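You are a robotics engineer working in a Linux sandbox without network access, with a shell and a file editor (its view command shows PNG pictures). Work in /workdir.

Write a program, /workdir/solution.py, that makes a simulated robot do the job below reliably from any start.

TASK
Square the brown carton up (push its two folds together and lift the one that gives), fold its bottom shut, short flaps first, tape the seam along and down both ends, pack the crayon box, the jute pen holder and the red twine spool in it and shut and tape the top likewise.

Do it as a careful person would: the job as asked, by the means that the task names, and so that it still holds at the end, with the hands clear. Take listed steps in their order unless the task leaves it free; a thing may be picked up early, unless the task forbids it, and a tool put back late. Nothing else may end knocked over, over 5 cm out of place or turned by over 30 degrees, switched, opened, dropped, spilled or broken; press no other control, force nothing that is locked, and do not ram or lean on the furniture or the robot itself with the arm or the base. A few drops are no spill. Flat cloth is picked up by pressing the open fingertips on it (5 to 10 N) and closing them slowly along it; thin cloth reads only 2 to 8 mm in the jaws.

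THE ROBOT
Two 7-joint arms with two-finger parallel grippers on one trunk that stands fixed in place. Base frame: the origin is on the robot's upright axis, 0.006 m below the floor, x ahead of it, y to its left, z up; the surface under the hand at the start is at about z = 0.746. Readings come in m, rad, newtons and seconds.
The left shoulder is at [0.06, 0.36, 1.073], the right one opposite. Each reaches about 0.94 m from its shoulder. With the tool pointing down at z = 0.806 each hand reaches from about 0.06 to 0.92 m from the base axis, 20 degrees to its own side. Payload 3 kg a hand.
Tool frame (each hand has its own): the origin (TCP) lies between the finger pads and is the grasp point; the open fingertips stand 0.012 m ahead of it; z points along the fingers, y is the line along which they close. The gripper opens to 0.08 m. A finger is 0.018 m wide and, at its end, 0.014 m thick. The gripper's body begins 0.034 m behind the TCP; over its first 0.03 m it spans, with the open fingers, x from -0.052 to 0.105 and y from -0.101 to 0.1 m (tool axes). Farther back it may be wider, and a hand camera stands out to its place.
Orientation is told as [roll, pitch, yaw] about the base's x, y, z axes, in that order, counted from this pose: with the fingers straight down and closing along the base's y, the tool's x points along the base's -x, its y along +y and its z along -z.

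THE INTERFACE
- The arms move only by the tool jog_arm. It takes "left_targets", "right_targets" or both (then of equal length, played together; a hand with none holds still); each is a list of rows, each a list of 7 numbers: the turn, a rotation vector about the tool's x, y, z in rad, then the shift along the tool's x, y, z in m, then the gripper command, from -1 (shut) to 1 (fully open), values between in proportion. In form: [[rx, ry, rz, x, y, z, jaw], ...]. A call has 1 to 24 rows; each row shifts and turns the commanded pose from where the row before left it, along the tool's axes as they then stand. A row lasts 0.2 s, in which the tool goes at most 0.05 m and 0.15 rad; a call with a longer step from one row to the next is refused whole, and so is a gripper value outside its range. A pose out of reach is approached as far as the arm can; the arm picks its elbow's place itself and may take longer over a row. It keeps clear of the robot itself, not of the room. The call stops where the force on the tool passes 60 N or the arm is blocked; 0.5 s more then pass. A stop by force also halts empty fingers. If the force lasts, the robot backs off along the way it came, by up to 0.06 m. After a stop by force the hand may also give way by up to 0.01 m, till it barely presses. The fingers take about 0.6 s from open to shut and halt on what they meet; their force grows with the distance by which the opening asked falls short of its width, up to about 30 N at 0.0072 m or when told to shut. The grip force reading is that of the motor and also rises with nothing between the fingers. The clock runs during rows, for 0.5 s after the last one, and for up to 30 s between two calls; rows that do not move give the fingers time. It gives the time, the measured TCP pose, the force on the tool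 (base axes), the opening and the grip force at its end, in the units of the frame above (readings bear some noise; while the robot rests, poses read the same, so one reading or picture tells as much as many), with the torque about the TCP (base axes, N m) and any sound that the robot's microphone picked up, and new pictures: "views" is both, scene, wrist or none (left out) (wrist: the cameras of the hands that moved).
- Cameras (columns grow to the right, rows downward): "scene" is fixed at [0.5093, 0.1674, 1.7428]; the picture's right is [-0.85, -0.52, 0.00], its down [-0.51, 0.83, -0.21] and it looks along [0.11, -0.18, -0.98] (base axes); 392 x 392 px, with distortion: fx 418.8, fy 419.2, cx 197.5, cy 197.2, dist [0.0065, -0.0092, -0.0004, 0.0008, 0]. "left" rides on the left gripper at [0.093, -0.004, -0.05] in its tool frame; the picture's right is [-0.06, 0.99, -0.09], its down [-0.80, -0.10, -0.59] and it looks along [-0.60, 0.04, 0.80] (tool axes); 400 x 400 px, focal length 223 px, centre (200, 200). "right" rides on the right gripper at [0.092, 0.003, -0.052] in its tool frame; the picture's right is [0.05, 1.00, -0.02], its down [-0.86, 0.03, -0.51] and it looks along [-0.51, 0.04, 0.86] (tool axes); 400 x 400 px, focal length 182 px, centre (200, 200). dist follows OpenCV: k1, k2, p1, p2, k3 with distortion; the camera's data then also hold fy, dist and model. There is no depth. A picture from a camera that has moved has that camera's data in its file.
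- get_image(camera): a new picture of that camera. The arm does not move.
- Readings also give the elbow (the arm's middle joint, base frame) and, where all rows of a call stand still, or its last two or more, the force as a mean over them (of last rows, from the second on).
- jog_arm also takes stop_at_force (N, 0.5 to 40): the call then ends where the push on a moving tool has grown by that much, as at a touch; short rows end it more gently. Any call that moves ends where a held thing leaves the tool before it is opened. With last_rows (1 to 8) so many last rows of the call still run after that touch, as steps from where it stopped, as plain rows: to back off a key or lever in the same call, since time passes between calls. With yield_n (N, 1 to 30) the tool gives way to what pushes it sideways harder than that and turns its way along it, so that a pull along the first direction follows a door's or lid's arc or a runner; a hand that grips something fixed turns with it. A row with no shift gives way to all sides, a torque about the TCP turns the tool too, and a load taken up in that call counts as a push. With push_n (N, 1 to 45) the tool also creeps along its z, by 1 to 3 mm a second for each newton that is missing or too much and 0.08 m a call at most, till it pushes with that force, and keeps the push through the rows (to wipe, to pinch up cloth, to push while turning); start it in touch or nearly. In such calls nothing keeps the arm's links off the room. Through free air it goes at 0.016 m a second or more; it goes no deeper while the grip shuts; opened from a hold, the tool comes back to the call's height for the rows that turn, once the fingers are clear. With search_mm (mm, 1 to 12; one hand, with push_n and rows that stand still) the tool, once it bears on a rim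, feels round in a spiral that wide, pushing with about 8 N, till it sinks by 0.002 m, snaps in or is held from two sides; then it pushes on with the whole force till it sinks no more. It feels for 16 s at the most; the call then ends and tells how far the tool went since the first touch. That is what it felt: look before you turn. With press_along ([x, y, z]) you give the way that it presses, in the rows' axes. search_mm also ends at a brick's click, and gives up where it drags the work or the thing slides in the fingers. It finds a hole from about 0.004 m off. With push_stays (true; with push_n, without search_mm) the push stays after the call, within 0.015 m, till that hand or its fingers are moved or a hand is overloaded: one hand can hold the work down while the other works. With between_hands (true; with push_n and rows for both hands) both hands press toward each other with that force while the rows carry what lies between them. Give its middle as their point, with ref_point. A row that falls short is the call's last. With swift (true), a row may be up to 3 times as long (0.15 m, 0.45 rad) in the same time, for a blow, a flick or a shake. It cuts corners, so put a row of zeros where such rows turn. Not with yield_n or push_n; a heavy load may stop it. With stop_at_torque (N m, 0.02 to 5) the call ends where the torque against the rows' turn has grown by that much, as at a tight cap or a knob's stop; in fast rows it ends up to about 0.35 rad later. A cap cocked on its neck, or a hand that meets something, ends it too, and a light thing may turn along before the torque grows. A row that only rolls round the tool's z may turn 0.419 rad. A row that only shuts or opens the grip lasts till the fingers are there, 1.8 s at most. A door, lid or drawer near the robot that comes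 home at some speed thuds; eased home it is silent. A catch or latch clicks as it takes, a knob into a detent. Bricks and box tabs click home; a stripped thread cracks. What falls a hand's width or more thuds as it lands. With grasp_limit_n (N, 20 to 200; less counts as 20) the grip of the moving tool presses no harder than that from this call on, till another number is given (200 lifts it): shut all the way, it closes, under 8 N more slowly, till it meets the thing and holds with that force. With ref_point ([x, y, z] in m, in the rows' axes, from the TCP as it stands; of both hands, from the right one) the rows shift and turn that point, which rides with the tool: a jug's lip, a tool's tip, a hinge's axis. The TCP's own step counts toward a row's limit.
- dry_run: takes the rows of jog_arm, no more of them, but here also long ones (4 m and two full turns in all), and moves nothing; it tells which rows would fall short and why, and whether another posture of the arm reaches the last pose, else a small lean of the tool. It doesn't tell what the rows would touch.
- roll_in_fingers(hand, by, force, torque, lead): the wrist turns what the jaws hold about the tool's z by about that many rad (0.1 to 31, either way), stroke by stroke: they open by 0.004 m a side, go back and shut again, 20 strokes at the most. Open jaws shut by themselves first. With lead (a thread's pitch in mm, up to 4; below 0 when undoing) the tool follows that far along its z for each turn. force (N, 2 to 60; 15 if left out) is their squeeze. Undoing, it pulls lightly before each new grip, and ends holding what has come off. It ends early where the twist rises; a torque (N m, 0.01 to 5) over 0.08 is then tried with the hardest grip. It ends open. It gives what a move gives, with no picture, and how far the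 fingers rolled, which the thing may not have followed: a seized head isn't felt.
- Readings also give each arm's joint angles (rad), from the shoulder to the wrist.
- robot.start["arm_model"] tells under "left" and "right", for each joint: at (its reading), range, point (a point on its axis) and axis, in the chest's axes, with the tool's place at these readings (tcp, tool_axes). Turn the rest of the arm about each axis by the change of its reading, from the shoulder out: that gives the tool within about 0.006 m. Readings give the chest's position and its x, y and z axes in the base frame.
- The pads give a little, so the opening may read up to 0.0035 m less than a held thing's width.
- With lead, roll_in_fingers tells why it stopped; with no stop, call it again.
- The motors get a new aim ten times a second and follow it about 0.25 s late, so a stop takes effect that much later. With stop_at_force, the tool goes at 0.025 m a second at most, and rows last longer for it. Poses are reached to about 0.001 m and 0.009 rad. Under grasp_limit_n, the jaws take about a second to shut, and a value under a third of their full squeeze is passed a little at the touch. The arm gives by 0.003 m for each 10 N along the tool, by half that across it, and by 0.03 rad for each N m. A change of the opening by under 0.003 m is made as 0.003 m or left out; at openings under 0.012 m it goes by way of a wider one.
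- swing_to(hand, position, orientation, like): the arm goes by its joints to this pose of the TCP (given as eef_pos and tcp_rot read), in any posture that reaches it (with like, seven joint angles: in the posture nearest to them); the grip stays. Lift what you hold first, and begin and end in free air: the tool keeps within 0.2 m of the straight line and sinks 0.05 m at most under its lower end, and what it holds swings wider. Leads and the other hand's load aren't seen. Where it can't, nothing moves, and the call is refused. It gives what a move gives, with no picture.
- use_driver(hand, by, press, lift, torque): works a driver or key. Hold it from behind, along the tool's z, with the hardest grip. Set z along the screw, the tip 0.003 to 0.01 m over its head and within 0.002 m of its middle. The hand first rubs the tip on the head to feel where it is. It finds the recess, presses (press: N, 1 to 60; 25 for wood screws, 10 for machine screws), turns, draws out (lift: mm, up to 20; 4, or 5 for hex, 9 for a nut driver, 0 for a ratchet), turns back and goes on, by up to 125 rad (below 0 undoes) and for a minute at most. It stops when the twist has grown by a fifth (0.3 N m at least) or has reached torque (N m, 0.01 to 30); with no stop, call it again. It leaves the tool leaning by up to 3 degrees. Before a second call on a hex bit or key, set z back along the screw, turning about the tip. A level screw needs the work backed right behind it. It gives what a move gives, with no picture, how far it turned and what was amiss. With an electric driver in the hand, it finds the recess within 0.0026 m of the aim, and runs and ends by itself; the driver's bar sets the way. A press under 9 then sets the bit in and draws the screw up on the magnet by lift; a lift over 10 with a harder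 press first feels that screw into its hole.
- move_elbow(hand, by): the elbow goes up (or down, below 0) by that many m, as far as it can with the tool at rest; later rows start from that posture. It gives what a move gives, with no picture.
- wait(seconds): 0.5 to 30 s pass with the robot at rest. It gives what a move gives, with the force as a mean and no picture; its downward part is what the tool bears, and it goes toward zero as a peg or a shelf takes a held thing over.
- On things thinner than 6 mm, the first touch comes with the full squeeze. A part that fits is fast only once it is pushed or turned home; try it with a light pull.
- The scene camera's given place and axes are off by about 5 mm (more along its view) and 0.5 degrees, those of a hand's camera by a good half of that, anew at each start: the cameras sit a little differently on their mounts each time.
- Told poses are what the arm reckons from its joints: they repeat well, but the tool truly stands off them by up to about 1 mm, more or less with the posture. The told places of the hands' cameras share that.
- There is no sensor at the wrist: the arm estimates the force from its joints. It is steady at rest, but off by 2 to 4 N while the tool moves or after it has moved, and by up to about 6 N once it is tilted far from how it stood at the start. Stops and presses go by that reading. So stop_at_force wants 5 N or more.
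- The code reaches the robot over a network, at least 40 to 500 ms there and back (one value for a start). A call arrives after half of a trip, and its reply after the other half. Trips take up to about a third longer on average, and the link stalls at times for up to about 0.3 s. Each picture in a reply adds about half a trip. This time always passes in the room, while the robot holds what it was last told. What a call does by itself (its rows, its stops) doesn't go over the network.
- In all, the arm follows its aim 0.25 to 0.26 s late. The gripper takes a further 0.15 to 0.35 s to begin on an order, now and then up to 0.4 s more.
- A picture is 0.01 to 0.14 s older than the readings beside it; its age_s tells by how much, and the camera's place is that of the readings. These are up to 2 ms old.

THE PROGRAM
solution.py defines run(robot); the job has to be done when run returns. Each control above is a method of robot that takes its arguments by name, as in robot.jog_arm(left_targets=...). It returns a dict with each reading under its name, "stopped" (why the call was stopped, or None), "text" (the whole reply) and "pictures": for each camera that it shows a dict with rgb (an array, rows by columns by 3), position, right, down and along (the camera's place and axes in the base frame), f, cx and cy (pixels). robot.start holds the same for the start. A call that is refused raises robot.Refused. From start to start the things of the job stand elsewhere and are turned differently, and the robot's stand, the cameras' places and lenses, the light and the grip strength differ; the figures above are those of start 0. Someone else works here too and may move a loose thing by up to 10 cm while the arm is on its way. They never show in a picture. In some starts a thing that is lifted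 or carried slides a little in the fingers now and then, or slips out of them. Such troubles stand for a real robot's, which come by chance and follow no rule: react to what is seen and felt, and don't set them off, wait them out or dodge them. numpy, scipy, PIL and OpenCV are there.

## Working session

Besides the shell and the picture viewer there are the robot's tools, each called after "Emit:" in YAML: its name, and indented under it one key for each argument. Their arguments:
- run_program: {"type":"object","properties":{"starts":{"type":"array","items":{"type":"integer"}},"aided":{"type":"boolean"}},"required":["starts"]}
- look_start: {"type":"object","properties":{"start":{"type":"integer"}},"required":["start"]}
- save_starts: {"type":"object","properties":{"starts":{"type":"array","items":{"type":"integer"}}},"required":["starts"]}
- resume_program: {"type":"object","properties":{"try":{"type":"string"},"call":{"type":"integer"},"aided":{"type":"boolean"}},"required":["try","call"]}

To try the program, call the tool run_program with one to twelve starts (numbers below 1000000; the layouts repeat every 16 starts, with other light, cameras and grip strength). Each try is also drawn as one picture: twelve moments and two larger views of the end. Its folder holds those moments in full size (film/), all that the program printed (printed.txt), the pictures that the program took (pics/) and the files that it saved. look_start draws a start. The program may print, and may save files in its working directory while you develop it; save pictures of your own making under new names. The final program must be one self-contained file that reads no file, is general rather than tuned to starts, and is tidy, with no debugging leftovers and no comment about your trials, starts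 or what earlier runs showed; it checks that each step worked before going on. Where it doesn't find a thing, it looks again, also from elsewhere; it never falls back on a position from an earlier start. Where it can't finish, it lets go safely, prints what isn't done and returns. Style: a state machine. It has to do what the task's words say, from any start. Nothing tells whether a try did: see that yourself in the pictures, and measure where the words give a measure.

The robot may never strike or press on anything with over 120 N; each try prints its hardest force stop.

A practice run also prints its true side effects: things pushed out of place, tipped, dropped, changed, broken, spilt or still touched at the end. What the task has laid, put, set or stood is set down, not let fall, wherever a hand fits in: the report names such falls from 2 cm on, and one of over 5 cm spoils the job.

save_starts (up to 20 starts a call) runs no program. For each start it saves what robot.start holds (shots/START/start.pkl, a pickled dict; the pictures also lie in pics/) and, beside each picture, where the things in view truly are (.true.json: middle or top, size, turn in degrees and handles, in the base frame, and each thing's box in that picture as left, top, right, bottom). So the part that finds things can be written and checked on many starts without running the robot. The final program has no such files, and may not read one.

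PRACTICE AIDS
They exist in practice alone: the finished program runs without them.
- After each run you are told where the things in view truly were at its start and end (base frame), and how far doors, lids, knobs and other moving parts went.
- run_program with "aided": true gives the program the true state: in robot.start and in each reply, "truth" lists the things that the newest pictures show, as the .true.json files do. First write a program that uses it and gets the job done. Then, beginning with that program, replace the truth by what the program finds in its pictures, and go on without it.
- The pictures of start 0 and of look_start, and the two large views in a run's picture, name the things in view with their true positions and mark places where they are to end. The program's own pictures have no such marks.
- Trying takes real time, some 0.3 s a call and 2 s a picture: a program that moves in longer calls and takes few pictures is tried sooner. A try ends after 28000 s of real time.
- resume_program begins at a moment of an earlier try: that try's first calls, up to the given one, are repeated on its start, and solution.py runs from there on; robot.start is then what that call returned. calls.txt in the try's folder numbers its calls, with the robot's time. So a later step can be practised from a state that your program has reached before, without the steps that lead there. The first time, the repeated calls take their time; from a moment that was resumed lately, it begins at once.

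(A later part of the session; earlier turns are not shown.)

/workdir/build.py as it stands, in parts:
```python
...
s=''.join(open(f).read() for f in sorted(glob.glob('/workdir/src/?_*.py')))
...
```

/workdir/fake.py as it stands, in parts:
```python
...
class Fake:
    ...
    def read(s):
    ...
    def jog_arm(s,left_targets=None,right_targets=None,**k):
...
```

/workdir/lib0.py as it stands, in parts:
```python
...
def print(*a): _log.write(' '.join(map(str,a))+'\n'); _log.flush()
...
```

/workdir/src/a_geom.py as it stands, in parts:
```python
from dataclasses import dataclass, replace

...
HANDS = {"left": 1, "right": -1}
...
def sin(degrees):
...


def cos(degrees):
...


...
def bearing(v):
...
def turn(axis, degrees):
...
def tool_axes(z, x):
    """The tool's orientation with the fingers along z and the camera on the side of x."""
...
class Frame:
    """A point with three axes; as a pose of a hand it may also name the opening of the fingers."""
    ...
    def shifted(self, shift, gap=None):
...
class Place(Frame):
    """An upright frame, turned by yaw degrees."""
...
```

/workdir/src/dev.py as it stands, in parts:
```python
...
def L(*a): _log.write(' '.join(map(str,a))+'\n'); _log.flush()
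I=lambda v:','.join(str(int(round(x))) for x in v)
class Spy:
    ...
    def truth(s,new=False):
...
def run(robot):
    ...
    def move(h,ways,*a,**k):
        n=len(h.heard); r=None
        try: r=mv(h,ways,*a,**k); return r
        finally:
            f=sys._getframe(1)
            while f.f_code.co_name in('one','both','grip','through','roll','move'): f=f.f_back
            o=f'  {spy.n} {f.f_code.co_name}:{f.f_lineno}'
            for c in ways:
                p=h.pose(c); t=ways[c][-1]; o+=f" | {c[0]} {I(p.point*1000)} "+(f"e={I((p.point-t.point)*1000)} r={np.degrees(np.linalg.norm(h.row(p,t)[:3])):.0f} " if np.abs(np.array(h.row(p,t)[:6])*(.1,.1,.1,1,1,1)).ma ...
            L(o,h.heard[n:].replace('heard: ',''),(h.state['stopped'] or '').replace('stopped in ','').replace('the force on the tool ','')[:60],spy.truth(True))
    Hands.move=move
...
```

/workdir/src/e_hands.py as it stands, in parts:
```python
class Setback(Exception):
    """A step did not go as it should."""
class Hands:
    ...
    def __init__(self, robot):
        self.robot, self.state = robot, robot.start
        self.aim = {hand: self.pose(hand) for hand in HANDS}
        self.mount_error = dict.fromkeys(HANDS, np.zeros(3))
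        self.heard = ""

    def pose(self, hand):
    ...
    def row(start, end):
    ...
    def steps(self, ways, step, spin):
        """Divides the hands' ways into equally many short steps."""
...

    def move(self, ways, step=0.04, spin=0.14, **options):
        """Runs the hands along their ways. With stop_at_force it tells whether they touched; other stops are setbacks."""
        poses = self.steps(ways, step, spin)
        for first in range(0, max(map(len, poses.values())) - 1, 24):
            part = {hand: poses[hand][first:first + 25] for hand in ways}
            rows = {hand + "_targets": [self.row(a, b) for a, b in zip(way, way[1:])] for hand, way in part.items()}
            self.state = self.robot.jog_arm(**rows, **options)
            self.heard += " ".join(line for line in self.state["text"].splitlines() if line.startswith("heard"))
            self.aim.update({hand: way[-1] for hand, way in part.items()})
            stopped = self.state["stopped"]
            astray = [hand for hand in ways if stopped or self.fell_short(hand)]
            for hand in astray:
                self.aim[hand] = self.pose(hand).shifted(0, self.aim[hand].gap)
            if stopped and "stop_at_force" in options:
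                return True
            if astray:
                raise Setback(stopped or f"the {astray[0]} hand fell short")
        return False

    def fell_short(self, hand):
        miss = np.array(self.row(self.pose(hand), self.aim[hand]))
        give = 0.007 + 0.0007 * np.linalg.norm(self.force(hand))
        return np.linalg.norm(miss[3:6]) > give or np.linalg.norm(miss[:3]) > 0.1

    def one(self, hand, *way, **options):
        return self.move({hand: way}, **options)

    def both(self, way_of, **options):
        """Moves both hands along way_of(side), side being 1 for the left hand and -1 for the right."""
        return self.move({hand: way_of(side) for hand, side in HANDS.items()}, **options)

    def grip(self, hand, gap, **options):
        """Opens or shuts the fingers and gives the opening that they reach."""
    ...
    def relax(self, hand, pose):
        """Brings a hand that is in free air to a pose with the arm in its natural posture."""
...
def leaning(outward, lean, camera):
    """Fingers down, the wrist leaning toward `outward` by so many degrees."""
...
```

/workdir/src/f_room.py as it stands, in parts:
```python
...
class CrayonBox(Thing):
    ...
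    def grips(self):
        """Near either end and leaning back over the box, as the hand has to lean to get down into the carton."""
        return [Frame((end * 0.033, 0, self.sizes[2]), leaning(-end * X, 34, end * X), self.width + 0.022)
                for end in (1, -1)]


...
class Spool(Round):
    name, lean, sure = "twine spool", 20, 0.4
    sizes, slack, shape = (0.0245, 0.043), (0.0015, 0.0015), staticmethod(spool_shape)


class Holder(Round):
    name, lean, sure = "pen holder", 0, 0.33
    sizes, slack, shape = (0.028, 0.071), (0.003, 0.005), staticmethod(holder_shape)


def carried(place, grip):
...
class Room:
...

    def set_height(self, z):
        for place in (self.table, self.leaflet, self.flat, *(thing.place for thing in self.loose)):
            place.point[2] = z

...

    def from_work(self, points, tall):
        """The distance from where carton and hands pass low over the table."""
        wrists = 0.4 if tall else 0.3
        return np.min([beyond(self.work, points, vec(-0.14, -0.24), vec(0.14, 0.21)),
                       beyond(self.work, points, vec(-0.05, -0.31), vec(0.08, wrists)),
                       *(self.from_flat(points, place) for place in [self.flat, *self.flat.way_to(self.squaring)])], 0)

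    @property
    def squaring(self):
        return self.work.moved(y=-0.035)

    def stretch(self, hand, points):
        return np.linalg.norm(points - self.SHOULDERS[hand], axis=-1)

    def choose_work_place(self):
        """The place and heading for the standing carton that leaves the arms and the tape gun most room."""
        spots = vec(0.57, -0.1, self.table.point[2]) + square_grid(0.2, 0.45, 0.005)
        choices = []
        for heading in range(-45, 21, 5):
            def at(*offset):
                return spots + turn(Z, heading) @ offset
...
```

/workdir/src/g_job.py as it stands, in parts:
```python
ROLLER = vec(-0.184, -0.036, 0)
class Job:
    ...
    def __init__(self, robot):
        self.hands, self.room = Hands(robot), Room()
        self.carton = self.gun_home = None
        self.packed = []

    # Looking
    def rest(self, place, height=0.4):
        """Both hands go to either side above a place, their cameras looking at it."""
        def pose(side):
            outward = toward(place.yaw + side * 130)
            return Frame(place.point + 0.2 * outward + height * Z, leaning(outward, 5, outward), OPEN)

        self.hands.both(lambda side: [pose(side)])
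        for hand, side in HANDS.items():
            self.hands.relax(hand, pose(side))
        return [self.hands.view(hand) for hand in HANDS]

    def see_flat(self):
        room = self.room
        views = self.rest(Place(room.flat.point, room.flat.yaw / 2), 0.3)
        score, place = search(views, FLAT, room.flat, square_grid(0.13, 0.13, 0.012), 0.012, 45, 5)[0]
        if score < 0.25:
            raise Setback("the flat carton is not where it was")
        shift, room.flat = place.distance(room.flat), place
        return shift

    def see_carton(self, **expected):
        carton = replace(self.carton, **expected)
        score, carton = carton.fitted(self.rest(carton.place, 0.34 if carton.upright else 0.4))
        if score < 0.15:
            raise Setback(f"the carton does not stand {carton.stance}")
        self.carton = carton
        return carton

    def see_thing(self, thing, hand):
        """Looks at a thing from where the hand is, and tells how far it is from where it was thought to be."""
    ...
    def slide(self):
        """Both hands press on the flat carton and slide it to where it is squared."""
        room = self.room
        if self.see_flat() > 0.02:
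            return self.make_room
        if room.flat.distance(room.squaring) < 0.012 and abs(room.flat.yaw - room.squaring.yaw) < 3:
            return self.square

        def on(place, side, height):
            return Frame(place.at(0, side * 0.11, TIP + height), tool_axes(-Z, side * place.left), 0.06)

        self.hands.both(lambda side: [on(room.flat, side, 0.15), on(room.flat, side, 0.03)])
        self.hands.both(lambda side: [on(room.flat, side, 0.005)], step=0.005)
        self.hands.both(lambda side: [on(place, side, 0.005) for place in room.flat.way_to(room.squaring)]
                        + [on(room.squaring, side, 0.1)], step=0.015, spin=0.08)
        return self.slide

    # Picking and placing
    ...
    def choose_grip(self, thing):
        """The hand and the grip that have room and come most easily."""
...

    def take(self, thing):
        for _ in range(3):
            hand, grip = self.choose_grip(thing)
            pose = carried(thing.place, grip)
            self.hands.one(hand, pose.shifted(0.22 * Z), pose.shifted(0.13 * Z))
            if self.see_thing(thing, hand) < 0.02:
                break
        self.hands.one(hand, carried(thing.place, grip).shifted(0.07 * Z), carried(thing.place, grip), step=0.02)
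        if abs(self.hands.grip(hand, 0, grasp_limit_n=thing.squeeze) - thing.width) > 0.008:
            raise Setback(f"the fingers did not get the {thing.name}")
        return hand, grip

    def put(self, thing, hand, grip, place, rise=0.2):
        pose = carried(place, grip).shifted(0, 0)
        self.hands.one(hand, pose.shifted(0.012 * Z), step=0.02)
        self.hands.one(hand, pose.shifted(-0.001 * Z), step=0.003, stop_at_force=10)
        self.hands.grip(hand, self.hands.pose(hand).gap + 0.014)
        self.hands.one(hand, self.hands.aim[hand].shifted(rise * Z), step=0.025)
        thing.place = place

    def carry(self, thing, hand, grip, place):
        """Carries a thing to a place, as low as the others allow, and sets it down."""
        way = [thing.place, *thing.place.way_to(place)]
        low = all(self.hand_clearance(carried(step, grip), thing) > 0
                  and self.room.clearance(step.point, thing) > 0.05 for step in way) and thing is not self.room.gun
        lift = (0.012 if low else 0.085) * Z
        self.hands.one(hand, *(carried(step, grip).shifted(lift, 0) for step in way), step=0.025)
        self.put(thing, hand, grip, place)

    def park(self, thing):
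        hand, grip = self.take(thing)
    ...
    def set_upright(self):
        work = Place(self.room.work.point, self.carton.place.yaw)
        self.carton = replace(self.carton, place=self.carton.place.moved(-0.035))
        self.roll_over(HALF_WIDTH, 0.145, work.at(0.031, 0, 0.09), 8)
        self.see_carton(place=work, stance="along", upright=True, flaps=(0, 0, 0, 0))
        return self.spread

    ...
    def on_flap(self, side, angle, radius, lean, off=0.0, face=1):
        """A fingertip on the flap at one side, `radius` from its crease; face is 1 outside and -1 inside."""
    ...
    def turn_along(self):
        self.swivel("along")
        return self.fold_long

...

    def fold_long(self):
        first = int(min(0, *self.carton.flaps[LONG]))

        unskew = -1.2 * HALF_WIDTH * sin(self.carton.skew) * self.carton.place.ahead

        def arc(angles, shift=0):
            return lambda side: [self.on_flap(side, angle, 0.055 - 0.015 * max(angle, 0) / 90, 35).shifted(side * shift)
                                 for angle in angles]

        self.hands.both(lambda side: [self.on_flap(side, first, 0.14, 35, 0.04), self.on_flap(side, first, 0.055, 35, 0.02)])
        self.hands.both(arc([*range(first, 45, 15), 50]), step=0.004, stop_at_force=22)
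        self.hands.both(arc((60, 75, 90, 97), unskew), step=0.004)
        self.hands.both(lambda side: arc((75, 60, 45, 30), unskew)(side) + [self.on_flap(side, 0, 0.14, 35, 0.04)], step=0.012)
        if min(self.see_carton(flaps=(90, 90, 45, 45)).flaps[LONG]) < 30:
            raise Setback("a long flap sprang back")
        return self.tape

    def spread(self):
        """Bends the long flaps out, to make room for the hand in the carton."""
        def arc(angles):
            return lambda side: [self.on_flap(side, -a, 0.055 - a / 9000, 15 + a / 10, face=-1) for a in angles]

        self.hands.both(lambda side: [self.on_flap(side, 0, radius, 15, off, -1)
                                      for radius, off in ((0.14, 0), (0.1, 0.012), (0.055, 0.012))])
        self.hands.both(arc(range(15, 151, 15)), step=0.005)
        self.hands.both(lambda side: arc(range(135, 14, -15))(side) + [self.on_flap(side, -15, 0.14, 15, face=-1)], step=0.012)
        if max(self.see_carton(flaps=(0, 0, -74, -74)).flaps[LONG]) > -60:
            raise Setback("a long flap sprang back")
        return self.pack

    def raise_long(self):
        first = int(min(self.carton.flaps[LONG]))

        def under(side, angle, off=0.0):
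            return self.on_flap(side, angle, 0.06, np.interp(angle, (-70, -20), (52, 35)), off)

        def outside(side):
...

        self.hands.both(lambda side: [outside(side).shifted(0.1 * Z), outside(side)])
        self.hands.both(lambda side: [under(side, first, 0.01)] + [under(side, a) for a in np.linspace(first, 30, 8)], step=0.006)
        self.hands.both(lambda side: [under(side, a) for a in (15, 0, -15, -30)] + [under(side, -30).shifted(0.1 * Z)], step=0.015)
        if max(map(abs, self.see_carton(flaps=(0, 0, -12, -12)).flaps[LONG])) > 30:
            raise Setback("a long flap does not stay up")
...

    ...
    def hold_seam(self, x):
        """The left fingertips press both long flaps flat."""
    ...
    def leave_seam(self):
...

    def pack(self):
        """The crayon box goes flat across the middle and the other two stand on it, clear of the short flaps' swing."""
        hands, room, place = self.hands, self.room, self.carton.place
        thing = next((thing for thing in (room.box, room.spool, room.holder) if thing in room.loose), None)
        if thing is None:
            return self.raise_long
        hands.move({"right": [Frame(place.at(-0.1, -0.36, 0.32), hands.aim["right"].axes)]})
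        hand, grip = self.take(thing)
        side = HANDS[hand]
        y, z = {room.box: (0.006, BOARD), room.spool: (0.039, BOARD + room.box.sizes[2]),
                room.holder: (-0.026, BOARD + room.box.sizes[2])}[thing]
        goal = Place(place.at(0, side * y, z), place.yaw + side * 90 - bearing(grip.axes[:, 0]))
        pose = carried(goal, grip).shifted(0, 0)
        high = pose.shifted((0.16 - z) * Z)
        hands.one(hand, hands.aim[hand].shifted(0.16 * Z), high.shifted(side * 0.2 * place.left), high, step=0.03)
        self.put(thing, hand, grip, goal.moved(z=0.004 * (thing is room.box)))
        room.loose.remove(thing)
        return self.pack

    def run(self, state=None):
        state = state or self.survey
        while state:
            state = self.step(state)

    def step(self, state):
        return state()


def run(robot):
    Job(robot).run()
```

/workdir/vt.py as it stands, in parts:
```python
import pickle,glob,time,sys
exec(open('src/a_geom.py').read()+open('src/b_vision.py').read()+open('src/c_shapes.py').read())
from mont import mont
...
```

View /workdir/v/a.png

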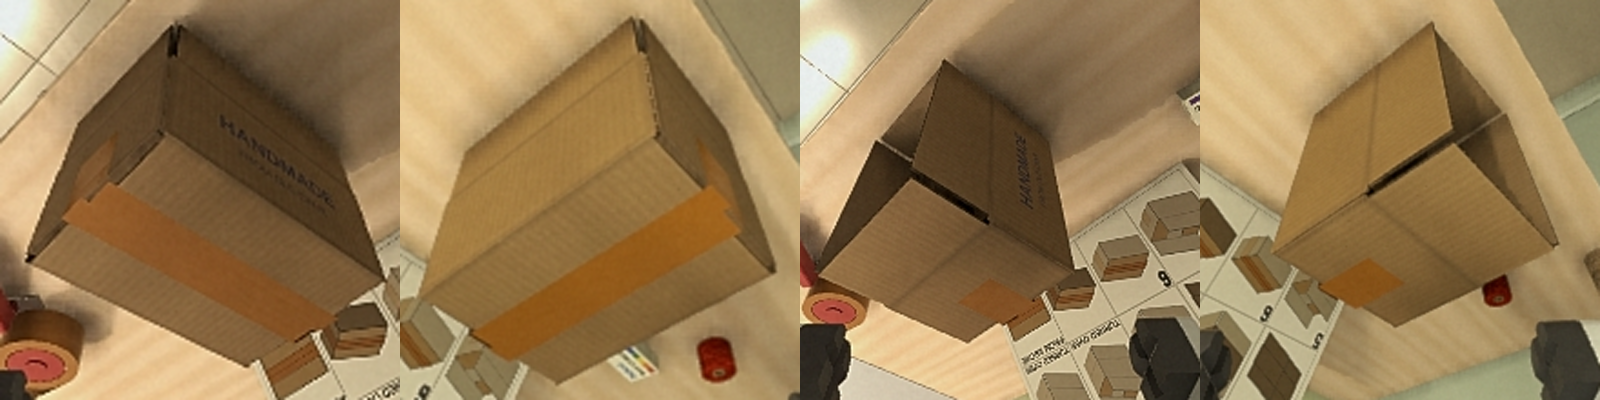

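```bash
cd /workdir
cat > ed.py <<'E'
"""tiny edit helper: ed(file,(old,new),...) ; func(file,name,text) replaces a def"""
import re
def ed(f,*pairs):
    p='/workdir/src/'+f; s=open(p).read()
    for a,b in pairs:
        assert s.count(a)==1,(s.count(a),a); s=s.replace(a,b)
    open(p,'w').write(s)
def func(f,name,text):
    p='/workdir/src/'+f; s=open(p).read()
    ms=list(re.finditer(r'^( *)def '+name+r'\(.*\n(?:\n*\1 +.*\n)+',s,re.M)); assert len(ms)==1,(name,len(ms)); m=ms[0]
    text=text.strip('\n')
    open(p,'w').write(s[:m.start()]+(text+'\n'+s[m.end():] if text else s[m.end():].lstrip('\n')))
E
python3 - <<'E'
from ed import *
ed('dev.py',("""spy.truth(True))""","""spy.truth(True),*[l for l in h.state['text'].splitlines() if not l.startswith(('t:','left','right','chest','heard','hardest','stopped','truth','pic'))][:2])"""))
ed('e_hands.py',("""        self.heard = ""
""","""        self.heard, self.trail = "", []
"""))
func('e_hands.py','move','''
    def move(self, ways, step=0.04, spin=0.14, **options):
        """Runs the hands along their ways. With stop_at_force it tells whether they touched; other stops are setbacks."""
        poses = self.steps(ways, step, spin)
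        for first in range(0, max(map(len, poses.values())) - 1, 24):
            part = {hand: poses[hand][first:first + 25] for hand in ways}
            rows = {hand + "_targets": [self.row(a, b) for a, b in zip(way, way[1:])] for hand, way in part.items()}
            self.state = self.robot.jog_arm(**rows, **options)
            lines = self.state["text"].splitlines()
            self.heard += " ".join(line for line in lines if line.startswith("heard"))
            stopped = self.state["stopped"] or next((line for line in lines if "leant on" in line), None)
            self.aim.update({hand: way[-1] for hand, way in part.items()})
            astray = [hand for hand in ways if stopped or self.fell_short(hand)]
            for hand in astray:
                self.aim[hand] = self.pose(hand).shifted(0, self.aim[hand].gap)
                reached = np.argmin([np.linalg.norm(pose.point - self.aim[hand].point) for pose in part[hand]])
                part[hand] = part[hand][:reached + 1]
            self.trail.append(part)
            if stopped and "as much as was asked" in stopped:
                return True
            if astray:
                raise Setback(stopped or f"the {astray[0]} hand fell short")
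        return False

    def retrace(self):
        """Goes back along the way that the hands came since the trail was last cleared."""
        trail, self.trail = self.trail, []
        for part in trail[::-1]:
            with suppress(Setback):
                self.move({hand: way[::-1] for hand, way in part.items()})
        self.trail = []
''')
ed('a_geom.py',("from dataclasses","from contextlib import suppress\nfrom dataclasses"))
ed('f_room.py',("leaning(-end * X, 34, end * X)","leaning(-end * X, 10, end * X)"),('"twine spool", 20','"twine spool", 26'),('"pen holder", 0,','"pen holder", -5,'))
ed('g_job.py',("""        self.carton = self.gun_home = None
        self.packed = []
""","""        self.carton = self.gun_home = self.held = None
        self.taped = set()
"""),("""            self.hands.relax(hand, pose(side))
""","""            self.hands.relax(hand, pose(side))
        self.hands.trail.clear()
"""),("if score < 0.15:","if score < 0.25:"),
("""step=0.015, spin=0.08)
""","""step=0.015, spin=0.08)
        room.flat = room.squaring
"""))
func('g_job.py','take','''
    def take(self, thing):
        hands = self.hands
        for _ in range(3):
            hand, grip = self.choose_grip(thing)
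            pose = carried(thing.place, grip)
            hands.one(hand, pose.shifted(0.22 * Z), pose.shifted(0.13 * Z))
            if self.see_thing(thing, hand) < 0.02:
                break
        pose = carried(thing.place, grip)
        hands.trail.clear()
        hands.one(hand, pose.shifted(0.09 * Z), pose.shifted(0.045 * Z), step=0.02)
        if hands.one(hand, pose, step=0.005, stop_at_force=8):
            raise Setback(f"the fingers met something on the way down to the {thing.name}")
        if abs(hands.grip(hand, 0, grasp_limit_n=thing.squeeze) - thing.width) > 0.008:
            raise Setback(f"the fingers did not get the {thing.name}")
        self.held = hand, thing
        return hand, grip
''')
func('g_job.py','put','''
    def put(self, pose, place):
        """Lowers what is held to a pose of the hand, or until it stands, and leaves it at that place."""
        hands, (hand, thing) = self.hands, self.held
        hands.one(hand, pose.shifted(0.02 * Z, 0), step=0.02)
        hands.one(hand, pose.shifted(-0.002 * Z, 0), step=0.003, stop_at_force=8)
        hands.grip(hand, hands.pose(hand).gap + 0.014)
        hands.trail.clear()
        self.held, thing.place = None, place
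        hands.one(hand, hands.aim[hand].shifted(0.2 * Z), step=0.025)
''')
ed('g_job.py',("""        self.put(thing, hand, grip, place)

    def park""","""        self.put(carried(place, grip), place)

    def park"""),("(0.012 if low","(0.02 if low"))
func('g_job.py','fold_long','''
    def fold_long(self):
        first = int(min(0, *self.carton.flaps[LONG]))

        def arc(angles):
            return lambda side: [self.on_flap(side, angle, 0.055 - 0.015 * max(angle, 0) / 90, 35) for angle in angles]

        self.hands.both(lambda side: [self.on_flap(side, first, 0.14, 35, 0.04), self.on_flap(side, first, 0.055, 35, 0.02)])
        if self.hands.both(arc([*range(first, 45, 15), 50]), step=0.004, stop_at_force=22):
            self.hands.retrace()
            self.see_carton()
            return self.turn_across
        self.hands.both(arc((60, 75, 90, 102)), step=0.004)
        self.hands.both(lambda side: arc((75, 60, 45, 30))(side) + [self.on_flap(side, 0, 0.14, 35, 0.04)], step=0.012)
        if min(self.see_carton(flaps=(90, 90, 45, 45)).flaps[LONG]) < 30:
            raise Setback("a long flap sprang back")
        return self.tape
''')
func('g_job.py','spread','''
    def spread(self):
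        """Bends the long flaps out to let a hand into the carton; bent farther, they would not stay in later."""
        def arc(angles):
            return lambda side: [self.on_flap(side, -a, 0.055 - a / 9000, 15 + a / 10, face=-1) for a in angles]

        self.hands.both(lambda side: [self.on_flap(side, 0, radius, 15, off, -1)
                                      for radius, off in ((0.14, 0), (0.1, 0.012), (0.055, 0.012))])
        self.hands.both(arc(range(10, 101, 15)), step=0.005)
        self.hands.both(lambda side: arc(range(90, 14, -15))(side) + [self.on_flap(side, -15, 0.14, 15, face=-1)], step=0.012)
        if max(self.see_carton(flaps=(0, 0, -48, -48)).flaps[LONG]) > -35:
            raise Setback("a long flap sprang back")
        return self.pack
''')
ed('g_job.py',("np.linspace(first, 30, 8)","np.linspace(first, 20, 8)"),("flaps=(0, 0, -12, -12)","flaps=(0, 0, 0, 0)"),("for a in (15, 0, -15, -30)","for a in (0, -15, -30)"),(".flaps[LONG])) > 30",".flaps[LONG])) > 20"))
func('g_job.py','tape','''
    def roller(self, x, z, pitch, y=0.0):
        """The right hand with the gun's roller x along the seam and z over it, the handle leaning back by pitch."""
        place = self.carton.place
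        axes = tool_axes(place.left, Z * cos(pitch) - place.ahead * sin(pitch))
        return Frame(place.at(x, y, self.carton.top + z) - axes @ ROLLER, axes, 0)

    def roll(self, *stations, step=0.006):
        """Moves the roller through the stations and gives what was heard meanwhile."""
        self.hands.heard = ""
        self.hands.one("right", *(self.roller(*station) for station in stations), step=step)
        return self.hands.heard

    def press_roller(self, x, z, pitch):
        """Edges the roller toward an end wall until the wrist's torque shows that it presses, and gives that x."""
        def push():
            lever = self.roller(0, 0, pitch).axes @ ROLLER
            return self.hands.state["right_wrist_torque"] @ self.carton.place.left / lever[2]

        self.roll((x, z, pitch))
        idle = push()
        for x in x - np.sign(x) * np.arange(0.004, 0.04, 0.002):
            self.roll((x, z, pitch))
            if np.sign(x) * (push() - idle) > 4.5:
                return x
        raise Setback("the roller does not meet the carton")

    def lay_strip(self):
        """Lays tape up the far end, along the seam and down the near end; the tape is heard as it comes off the roll."""
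        self.roll((0.14, -0.055, -5), step=0.02)
        x = self.press_roller(0.13, -0.055, -5)
        up = self.roll((x, -0.005, -10))
        up += self.roll((x, 0.004, -10), (x - 0.002, 0.008, -10), (x - 0.007, 0.009, -10), (x - 0.013, 0.006, -10), step=0.003)
        along = self.roll((0.08, 0.007, 0), (0.045, 0.007, 0))
        self.leave_seam()
        along += self.roll((-0.095, 0.007, 10), (-0.1, 0.007, 55), step=0.008)
        self.hold_seam(0.06)
        along += self.roll((-0.108, 0.007, 55), (-0.112, 0.015, 55), (-0.13, 0.015, 60), step=0.003)
        x = self.press_roller(-0.13, -0.008, 60)
        down = self.hands.heard + self.roll((x, -0.055, 60))
        cut = self.roll((x, -0.055, 48), (x, -0.055, 36))
        if "snap" not in cut:
            self.roll((x + 0.003, -0.055, 28))
        self.roll((-0.15, -0.055, 36))
        return all("rip" in sounds and "snap" not in sounds for sounds in (up, along, down))

    def tape(self):
        hands, gun, place = self.hands, self.room.gun, self.carton.place
        over = Frame(place.at(-0.05, -0.3, 0.33), tool_axes(-Z, -place.ahead), 0)
        hands.one("left", hands.aim["left"].shifted(0.12 * place.left))
        _, grip = self.take(gun)
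        hands.one("right", hands.aim["right"].shifted(0.05 * Z), step=0.01)
        hands.one("right", hands.aim["right"].shifted(0.25 * Z), over, self.roller(0.02, 0.08, 0, -0.27),
                  self.roller(0.14, 0.08, -5))
        self.hold_seam(-0.07)
        try:
            laid, way_out = self.lay_strip(), [self.roller(-0.15, 0, 20, -0.27)]
        except Setback as setback:
            if self.lost_hold():
                raise
            print(setback)
            laid, way_out = False, [hands.aim["right"].shifted(-0.27 * place.left + 0.06 * Z)]
        hands.one("right", *way_out, over)
        self.leave_seam()
        home = self.gun_home if self.carton.upright else gun.place
        hands.one("right", carried(home, grip).shifted(0.28 * Z, 0))
        self.put(carried(home, grip), home)
        if min(self.see_carton(flaps=(90, 90, 90, 90)).flaps[LONG]) < 75 or not laid:
            raise Setback("the strip is not whole")
        self.taped.add("top" if self.carton.upright else "bottom")
        return None if self.carton.upright else self.tip_on_end
''')
func('g_job.py','pack','''
    def pack(self):
        """The crayon box is laid across the middle and the other two stand on it, clear of the short flaps' swing."""
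        hands, room, place = self.hands, self.room, self.carton.place
        if not room.goods:
            return self.raise_long
        thing = room.goods[0]
        hands.one("right", Frame(place.at(-0.1, -0.36, 0.32), hands.aim["right"].axes))
        hand, grip = self.take(thing)
        side = HANDS[hand]
        y, z = {room.box: (0, BOARD), room.spool: (0.031, BOARD + room.box.sizes[2]),
                room.holder: (-0.031, BOARD + room.box.sizes[2])}[thing]
        goal = Place(place.at(0, side * y, z), place.yaw + side * 90 - bearing(grip.axes[:, 0]))
        pose = carried(goal, grip).shifted(0, 0)
        if thing is room.box:
            edge, tilt = goal.point - side * thing.sizes[0] * place.left, turn(place.ahead, side * 15)
            pose = Frame(edge + tilt @ (pose.point - edge), tilt @ pose.axes, 0)
        high = pose.shifted((0.165 - z) * Z)
        hands.one(hand, hands.aim[hand].shifted(0.17 * Z), high.shifted(side * 0.2 * place.left), high, step=0.03)
        self.put(pose, goal)
        room.loose.remove(thing)
        self.see_carton()
        return self.pack

    # Setbacks

    def lost_hold(self):
        return self.held and self.hands.pose(self.held[0]).gap < self.held[1].width / 2

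    def let_go(self):
        """Takes the hands back out of the work, which also sets down what they hold where it was taken."""
        if self.lost_hold():
            self.hands.trail.clear()
        self.hands.retrace()
        self.held = None

    def recover(self):
        """Looks how things stand and gives the state that goes on from there."""
        if self.room.work is None:
            return self.survey
        if self.carton is None:
            return self.slide
        carton = self.see_carton()
        if carton.stance != "along":
            return {"lying": self.stand_up, "across": self.fold_short, "on end": self.set_upright}[carton.stance]
        if "bottom" in self.taped and not carton.upright:
            return self.tip_on_end
        if carton.upright and self.room.goods:
            return self.spread if max(carton.flaps[LONG]) > -35 else self.pack
        if min(carton.flaps[LONG]) < -20:
            return self.raise_long
        return self.fold_long if min(carton.flaps[SHORT]) > 75 or min(carton.flaps[LONG]) > 25 else self.turn_across
''')
ed('g_job.py',("""    def run(self, state=None):
        state = state or self.survey
        while state:
            state = self.step(state)
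""","""    def run(self, state=None):
        state, visits = state or self.survey, Counter()
        while state and visits[state] < (3 if state == self.recover else 9):
            visits[state] += 1
            state = self.step(state)
        if state:
            print("not done")
"""),("""        return state()
""","""        try:
            return state()
        except Setback as setback:
            print(f"{state.__name__}: {setback}")
            self.let_go()
            return self.recover
"""))
ed('a_geom.py',("from contextlib","from collections import Counter\nfrom contextlib"))
ed('f_room.py',("""    def set_height(""","""    @property
    def goods(self):
        \"\"\"What is still to be packed, in order.\"\"\"
        return [thing for thing in (self.box, self.spool, self.holder) if thing in self.loose]

    def set_height("""))
ed('dev.py',("I=lambda v","def print(*a): L('!!',*a)\nI=lambda v"))
E
python3 build.py
```

```text
(no output)
```

Emit:
run_program:
  starts: [17,18,19,20]
  aided: true

```text
start 17: the program ran to its end; ended at 853 s after 429 calls; force stops 1, the hardest at 60 N; side effects: none; picture: runs/049_start17/film.png
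truly, at the start (base frame, m): brown carton middle [0.614, 0.016, 0.749], turned -86.0 degrees; crayon box middle [0.757, 0.284, 0.76], turned -97.0 degrees; brown carton inside top [0.567, 0.013, 0.825], turned -86.0 degrees; jute pen holder middle [0.503, 0.285, 0.783], turned 88.0 degrees; red twine spool middle [0.667, 0.366, 0.768], turned -141.0 degrees; brown carton back bottom flap middle [0.534, -0.14, 0.758], turned to 0.0 degrees (shut 90.0, open 0.0); brown carton front bottom flap middle [0.523, 0.01, 0.749], turned to 0.0 degrees (shut 90.0, open 0.0); brown carton left bottom flap middle [0.524, 0.045, 0.755], turned to 0.0 degrees (shut 90.0, open 0.0); brown carton right bottom flap middle [0.54, -0.174, 0.751], turned to -0.0 degrees (shut 90.0, open 0.0); brown carton back wall middle [0.625, -0.133, 0.758], turned to 178.0 degrees (shut 90.0, open 0.0); brown carton left wall middle [0.611, 0.051, 0.755], turned to 2.0 degrees (shut 90.0, open 0.0); brown carton right wall middle [0.627, -0.168, 0.751], turned to 2.0 degrees (shut 90.0, open 0.0)
truly, at the end (base frame, m): brown carton middle [0.58, -0.082, 0.802], turned 180.0 degrees; brown carton right top flap middle [0.504, -0.003, 0.851], turned to 90.5 degrees (shut 90.0, open 0.0); brown carton back top flap middle [0.575, 0.034, 0.855], turned to 90.3 degrees (shut 90.0, open 0.0); brown carton front top flap middle [0.58, -0.044, 0.855], turned to 90.3 degrees (shut 90.0, open 0.0); brown carton back wall middle [0.575, 0.072, 0.802], turned to 92.6 degrees (shut 90.0, open 0.0); brown carton right wall middle [0.466, -0.004, 0.802], turned to 87.4 degrees (shut 90.0, open 0.0); brown carton left top flap middle [0.651, -0.007, 0.851], turned to 90.1 degrees (shut 90.0, open 0.0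); brown carton left wall middle [0.689, -0.006, 0.802], turned to 87.4 degrees (shut 90.0, open 0.0); red tape gun middle [0.603, -0.339, 0.776], turned -37.0 degrees
truly, parts that move: brown carton back bottom flap turns from 90 (shut) to 0 (open) degrees: 0 at the start, 0 to 90.3 on the way, 90 at the end; brown carton front bottom flap turns from 90 (shut) to 0 (open) degrees: 0 at the start, -0.1 to 90.3 on the way, 90.2 at the end; brown carton left bottom flap turns from 90 (shut) to 0 (open) degrees: 0 at the start, 0 to 170.3 on the way, 89.7 at the end; brown carton right bottom flap turns from 90 (shut) to 0 (open) degrees: -0 at the start, -0 to 172 on the way, 89.7 at the end; brown carton back wall turns from 90 (shut) to 0 (open) degrees: 178 at the start, 85 to 178 on the way, 92.6 at the end; brown carton left wall turns from 90 (shut) to 0 (open) degrees: 2 at the start, 2 to 95 on the way, 87.4 at the end; brown carton right wall turns from 90 (shut) to 0 (open) degrees: 2 at the start, 2 to 95 on the way, 87.4 at the end; brown carton left top flap turns from 90 (shut) to 0 (open) degrees: 0 at the start, 0 to 172 on the way, 90.1 at the end

start 18: the program ran to its end; ended at 357 s after 189 calls; force stops 0; side effects: none; picture: runs/049_start18/film.png
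truly, at the start (base frame, m): brown carton middle [0.585, -0.027, 0.739], turned -109.0 degrees; crayon box middle [0.727, 0.205, 0.749], turned -14.0 degrees; brown carton inside top [0.54, -0.012, 0.815], turned -109.0 degrees; jute pen holder middle [0.5, 0.183, 0.771], turned -106.0 degrees; red twine spool middle [0.597, 0.23, 0.759], turned -38.0 degrees; brown carton back wall middle [0.536, -0.169, 0.748], turned to 178.0 degrees (shut 90.0, open 0.0); brown carton back bottom flap middle [0.45, -0.14, 0.748], turned to 0.0 degrees (shut 90.0, open 0.0); brown carton back top flap middle [0.623, -0.199, 0.748], turned to 0.0 degrees (shut 90.0, open 0.0); brown carton front bottom flap middle [0.498, 0.002, 0.739], turned to 0.0 degrees (shut 90.0, open 0.0); brown carton left wall middle [0.596, 0.006, 0.745], turned to 2.0 degrees (shut 90.0, open 0.0); brown carton left bottom flap middle [0.513, 0.034, 0.745], turned to 0.0 degrees (shut 90.0, open 0.0); brown carton front top flap middle [0.671, -0.057, 0.739], turned to 0.0 degrees (shut 90.0, open 0.0); brown carton left top flap middle [0.679, -0.022, 0.745], turned to 0.0 degrees (shut 90.0, open 0.0); red tape gun middle [0.556, -0.422, 0.766], turned -11.0 degrees
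truly, at the end (base frame, m): brown carton middle [0.281, 0.269, 0.152], turned 94.0 degrees; crayon box middle [0.744, 0.276, 0.749], turned 44.0 degrees; jute pen holder middle [0.469, 0.253, 0.771], turned -106.0 degrees; red twine spool middle [0.613, 0.345, 0.759], turned -37.0 degrees
truly, parts that move: brown carton back wall turns from 90 (shut) to 0 (open) degrees: 178 at the start, 85.3 to 178 on the way, 92.5 at the end; brown carton back bottom flap turns from 90 (shut) to 0 (open) degrees: 0 at the start, -1.5 to 90.3 on the way, 90.3 at the end; brown carton back top flap turns from 90 (shut) to 0 (open) degrees: 0 at the start, 0 to 0.6 on the way, 0.5 at the end; brown carton front bottom flap turns from 90 (shut) to 0 (open) degrees: 0 at the start, -1.4 to 90.3 on the way, 90.3 at the end; brown carton left wall turns from 90 (shut) to 0 (open) degrees: 2 at the start, 2 to 94.7 on the way, 87.5 at the end; brown carton left bottom flap turns from 90 (shut) to 0 (open) degrees: 0 at the start, 0 to 167.5 on the way, 90.2 at the end; brown carton front top flap turns from 90 (shut) to 0 (open) degrees: 0 at the start, 0 to 0.6 on the way, 0.5 at the end; brown carton left top flap turns from 90 (shut) to 0 (open) degrees: 0 at the start, 0 to 0 on the way, 0 at the end

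start 19: the program ran to its end; ended at 803 s after 321 calls; force stops 0; side effects: none; picture: runs/049_start19/film.png
truly, at the start (base frame, m): brown carton middle [0.631, 0.188, 0.739], turned -56.0 degrees; crayon box middle [0.754, 0.366, 0.748], turned -105.0 degrees; brown carton inside top [0.592, 0.161, 0.815], turned -56.0 degrees; jute pen holder middle [0.522, 0.391, 0.77], turned -63.0 degrees; red twine spool middle [0.594, 0.473, 0.758], turned 173.0 degrees; brown carton back bottom flap middle [0.64, 0.012, 0.748], turned to 0.0 degrees (shut 90.0, open 0.0); brown carton right bottom flap middle [0.663, -0.014, 0.741], turned to -0.0 degrees (shut 90.0, open 0.0); brown carton back wall middle [0.715, 0.064, 0.748], turned to 178.0 degrees (shut 90.0, open 0.0); brown carton right wall middle [0.735, 0.035, 0.741], turned to 2.0 degrees (shut 90.0, open 0.0); brown carton front bottom flap middle [0.555, 0.136, 0.739], turned to 0.0 degrees (shut 90.0, open 0.0); brown carton left bottom flap middle [0.539, 0.167, 0.745], turned to 0.0 degrees (shut 90.0, open 0.0); brown carton back top flap middle [0.791, 0.116, 0.748], turned to 0.0 degrees (shut 90.0, open 0.0); brown carton left wall middle [0.611, 0.217, 0.745], turned to 2.0 degrees (shut 90.0, open 0.0); red tape gun middle [0.72, -0.248, 0.766], turned -38.0 degrees; brown carton front top flap middle [0.706, 0.239, 0.739], turned to 0.0 degrees (shut 90.0, open 0.0); brown carton left top flap middle [0.683, 0.266, 0.745], turned to 0.0 degrees (shut 90.0, open 0.0)
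truly, at the end (base frame, m): brown carton middle [0.578, -0.073, 0.866], turned -3.0 degrees; crayon box middle [0.754, 0.366, 0.748], turned -105.0 degrees; brown carton inside top [0.582, 0.004, 0.913], turned -3.0 degrees; jute pen holder middle [0.522, 0.391, 0.77], turned -63.0 degrees; red twine spool middle [0.594, 0.473, 0.758], turned 173.0 degrees; brown carton left bottom flap middle [0.512, 0.006, 0.914], turned to 91.0 degrees (shut 90.0, open 0.0); brown carton front bottom flap middle [0.58, -0.035, 0.919], turned to 90.3 degrees (shut 90.0, open 0.0); brown carton back bottom flap middle [0.591, 0.042, 0.919], turned to 90.4 degrees (shut 90.0, open 0.0); brown carton back wall middle [0.593, 0.08, 0.866], turned to 92.6 degrees (shut 90.0, open 0.0); brown carton left wall middle [0.474, 0.01, 0.866], turned to 87.4 degrees (shut 90.0, open 0.0); brown carton right bottom flap middle [0.659, 0.001, 0.912], turned to 94.2 degrees (shut 90.0, open 0.0); brown carton left top flap middle [0.474, 0.01, 0.778], turned to 0.0 degrees (shut 90.0, open 0.0); brown carton front top flap middle [0.578, -0.072, 0.774], turned to 0.6 degrees (shut 90.0, open 0.0); brown carton right wall middle [0.697, -0.003, 0.866], turned to 87.4 degrees (shut 90.0, open 0.0); brown carton back top flap middle [0.593, 0.08, 0.774], turned to 0.4 degrees (shut 90.0, open 0.0)
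truly, parts that move: brown carton back bottom flap turns from 90 (shut) to 0 (open) degrees: 0 at the start, -1.5 to 90.5 on the way, 90.4 at the end; brown carton right bottom flap turns from 90 (shut) to 0 (open) degrees: -0 at the start, -0 to 172 on the way, 94.2 at the end; brown carton back wall turns from 90 (shut) to 0 (open) degrees: 178 at the start, 85.8 to 178 on the way, 92.6 at the end; brown carton right wall turns from 90 (shut) to 0 (open) degrees: 2 at the start, 2 to 94.2 on the way, 87.4 at the end; brown carton front bottom flap turns from 90 (shut) to 0 (open) degrees: 0 at the start, -1.5 to 90.4 on the way, 90.3 at the end; brown carton left bottom flap turns from 90 (shut) to 0 (open) degrees: 0 at the start, 0 to 166.6 on the way, 91 at the end; brown carton back top flap turns from 90 (shut) to 0 (open) degrees: 0 at the start, -0.7 to 0.8 on the way, 0.4 at the end; brown carton left wall turns from 90 (shut) to 0 (open) degrees: 2 at the start, 2 to 94.2 on the way, 87.4 at the end

start 20: the program ran to its end; ended at 937 s after 457 calls; force stops 0; side effects: none; picture: runs/049_start20/film.png
truly, at the start (base frame, m): brown carton middle [0.601, 0.001, 0.732], turned -69.0 degrees; crayon box middle [0.729, 0.299, 0.743], turned 104.0 degrees; brown carton inside top [0.557, -0.016, 0.809], turned -69.0 degrees; jute pen holder middle [0.537, 0.234, 0.764], turned -150.0 degrees; red twine spool middle [0.622, 0.339, 0.753], turned 15.0 degrees; brown carton back bottom flap middle [0.57, -0.172, 0.741], turned to 0.0 degrees (shut 90.0, open 0.0); brown carton back wall middle [0.655, -0.139, 0.741], turned to 178.0 degrees (shut 90.0, open 0.0); brown carton front bottom flap middle [0.516, -0.032,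 0.732], turned to 0.0 degrees (shut 90.0, open 0.0); brown carton left bottom flap middle [0.507, 0.002, 0.739], turned to 0.0 degrees (shut 90.0, open 0.0); brown carton back top flap middle [0.74, -0.106, 0.741], turned to 0.0 degrees (shut 90.0, open 0.0); brown carton left wall middle [0.589, 0.033, 0.739], turned to 2.0 degrees (shut 90.0, open 0.0); red tape gun middle [0.677, -0.371, 0.76], turned 35.0 degrees; brown carton front top flap middle [0.686, 0.034, 0.732], turned to 0.0 degrees (shut 90.0, open 0.0); brown carton left top flap middle [0.67, 0.065, 0.739], turned to 0.0 degrees (shut 90.0, open 0.0)
truly, at the end (base frame, m): brown carton middle [0.581, -0.077, 0.785], turned 174.0 degrees; brown carton right top flap middle [0.513, 0.009, 0.834], turned to 90.9 degrees (shut 90.0, open 0.0); brown carton back top flap middle [0.587, 0.038, 0.838], turned to 90.3 degrees (shut 90.0, open 0.0); brown carton front top flap middle [0.585, -0.039, 0.838], turned to 90.3 degrees (shut 90.0, open 0.0); brown carton back wall middle [0.591, 0.076, 0.785], turned to 92.6 degrees (shut 90.0, open 0.0); brown carton right wall middle [0.475, 0.011, 0.785], turned to 87.4 degrees (shut 90.0, open 0.0); brown carton left top flap middle [0.659, -0.01, 0.835], turned to 90.2 degrees (shut 90.0, open 0.0); brown carton left wall middle [0.697, -0.012, 0.785], turned to 87.4 degrees (shut 90.0, open 0.0)
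truly, parts that move: brown carton back bottom flap turns from 90 (shut) to 0 (open) degrees: 0 at the start, -1.4 to 90.4 on the way, 90 at the end; brown carton back wall turns from 90 (shut) to 0 (open) degrees: 178 at the start, 85.1 to 178 on the way, 92.6 at the end; brown carton front bottom flap turns from 90 (shut) to 0 (open) degrees: 0 at the start, -1.4 to 90.3 on the way, 90 at the end; brown carton left bottom flap turns from 90 (shut) to 0 (open) degrees: 0 at the start, 0 to 165.2 on the way, 89.7 at the end; brown carton back top flap turns from 90 (shut) to 0 (open) degrees: 0 at the start, -95.6 to 90.3 on the way, 90.3 at the end; brown carton left wall turns from 90 (shut) to 0 (open) degrees: 2 at the start, 2 to 94.9 on the way, 87.4 at the end; brown carton front top flap turns from 90 (shut) to 0 (open) degrees: 0 at the start, -96.4 to 90.4 on the way, 90.3 at the end; brown carton left top flap turns from 90 (shut) to 0 (open) degrees: 0 at the start, 0 to 170.5 on the way, 90.2 at the end
```

```bash
cd /workdir; cat > sm.sh <<'E'
# sm.sh N : summary of last N runs
for d in $(ls -d /workdir/runs/*|sort -V|tail -$1); do echo "# $(basename $d): $(grep '^== [0-9]' $d/log.txt | awk '{printf "%s%s ",$2,substr($3,1,6)}')"; grep -A0 -E '^(!!|EXC|[A-Za-z]*Error)' $d/log.txt | grep -v '^--' | cut -c1-170; done
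E
bash sm.sh 4
```

```text
# 049_start17: 0survey 9feel_t 12make_r 23make_r 34make_r 34slide 42slide 47square 59recove 59slide 67slide 72square 85stand_ 96fold_s 105turn_a 116fold_l 125tape 173tip_on 184set_up 195spread 203pack 220pack 237pack 247recove 252pack 272pack 272raise_ 280turn_a 291fold_s 300turn_a 311fold_l 320tape 368recove 373fold_l 382tape 
!! square: stopped in row 2 (left hand): the force on the tool passed its limit at 60 N (the readings are from after the stop); the commanded pose is now the measured one
!! pack: the fingers did not get the pen holder
!! tape: the strip is not whole
# 049_start18: 0survey 9feel_t 12make_r 23make_r 34make_r 45make_r 45slide 53slide 58square 71stand_ 82fold_s 91turn_a 102fold_l 111tape 174recove 179recove 184recove 
!! the roller does not meet the carton
!! tape: the carton does not stand along
!! recover: the carton does not stand along
!! recover: the carton does not stand along
!! recover: the carton does not stand along
!! not done
# 049_start19: 0survey 9feel_t 12make_r 23make_r 23slide 32slide 37square 50stand_ 61fold_s 70turn_a 81fold_l 90tape 137recove 142fold_l 151tape 198recove 203fold_l 212tape 259recove 264fold_l 273tape 
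!! tape: the strip is not whole
!! tape: the strip is not whole
!! tape: the strip is not whole
!! tape: the strip is not whole
!! not done
# 049_start20: 0survey 9feel_t 12make_r 23make_r 23slide 31slide 36square 49stand_ 60fold_s 69turn_a 80fold_l 89tape 137tip_on 148set_up 159spread 167pack 184pack 201pack 218pack 218raise_ 226turn_a 237fold_s 246turn_a 257fold_l 266tape 313recove 318fold_l 327tape 335recove 340fold_l 349tape 397recove 402fold_l 411tape 
!! tape: the strip is not whole
!! tape: stopped in row 6 (right hand): the held thing left the tool; the commanded pose is now the measured one
!! tape: the strip is not whole
!! tape: the strip is not whole
!! not done
```

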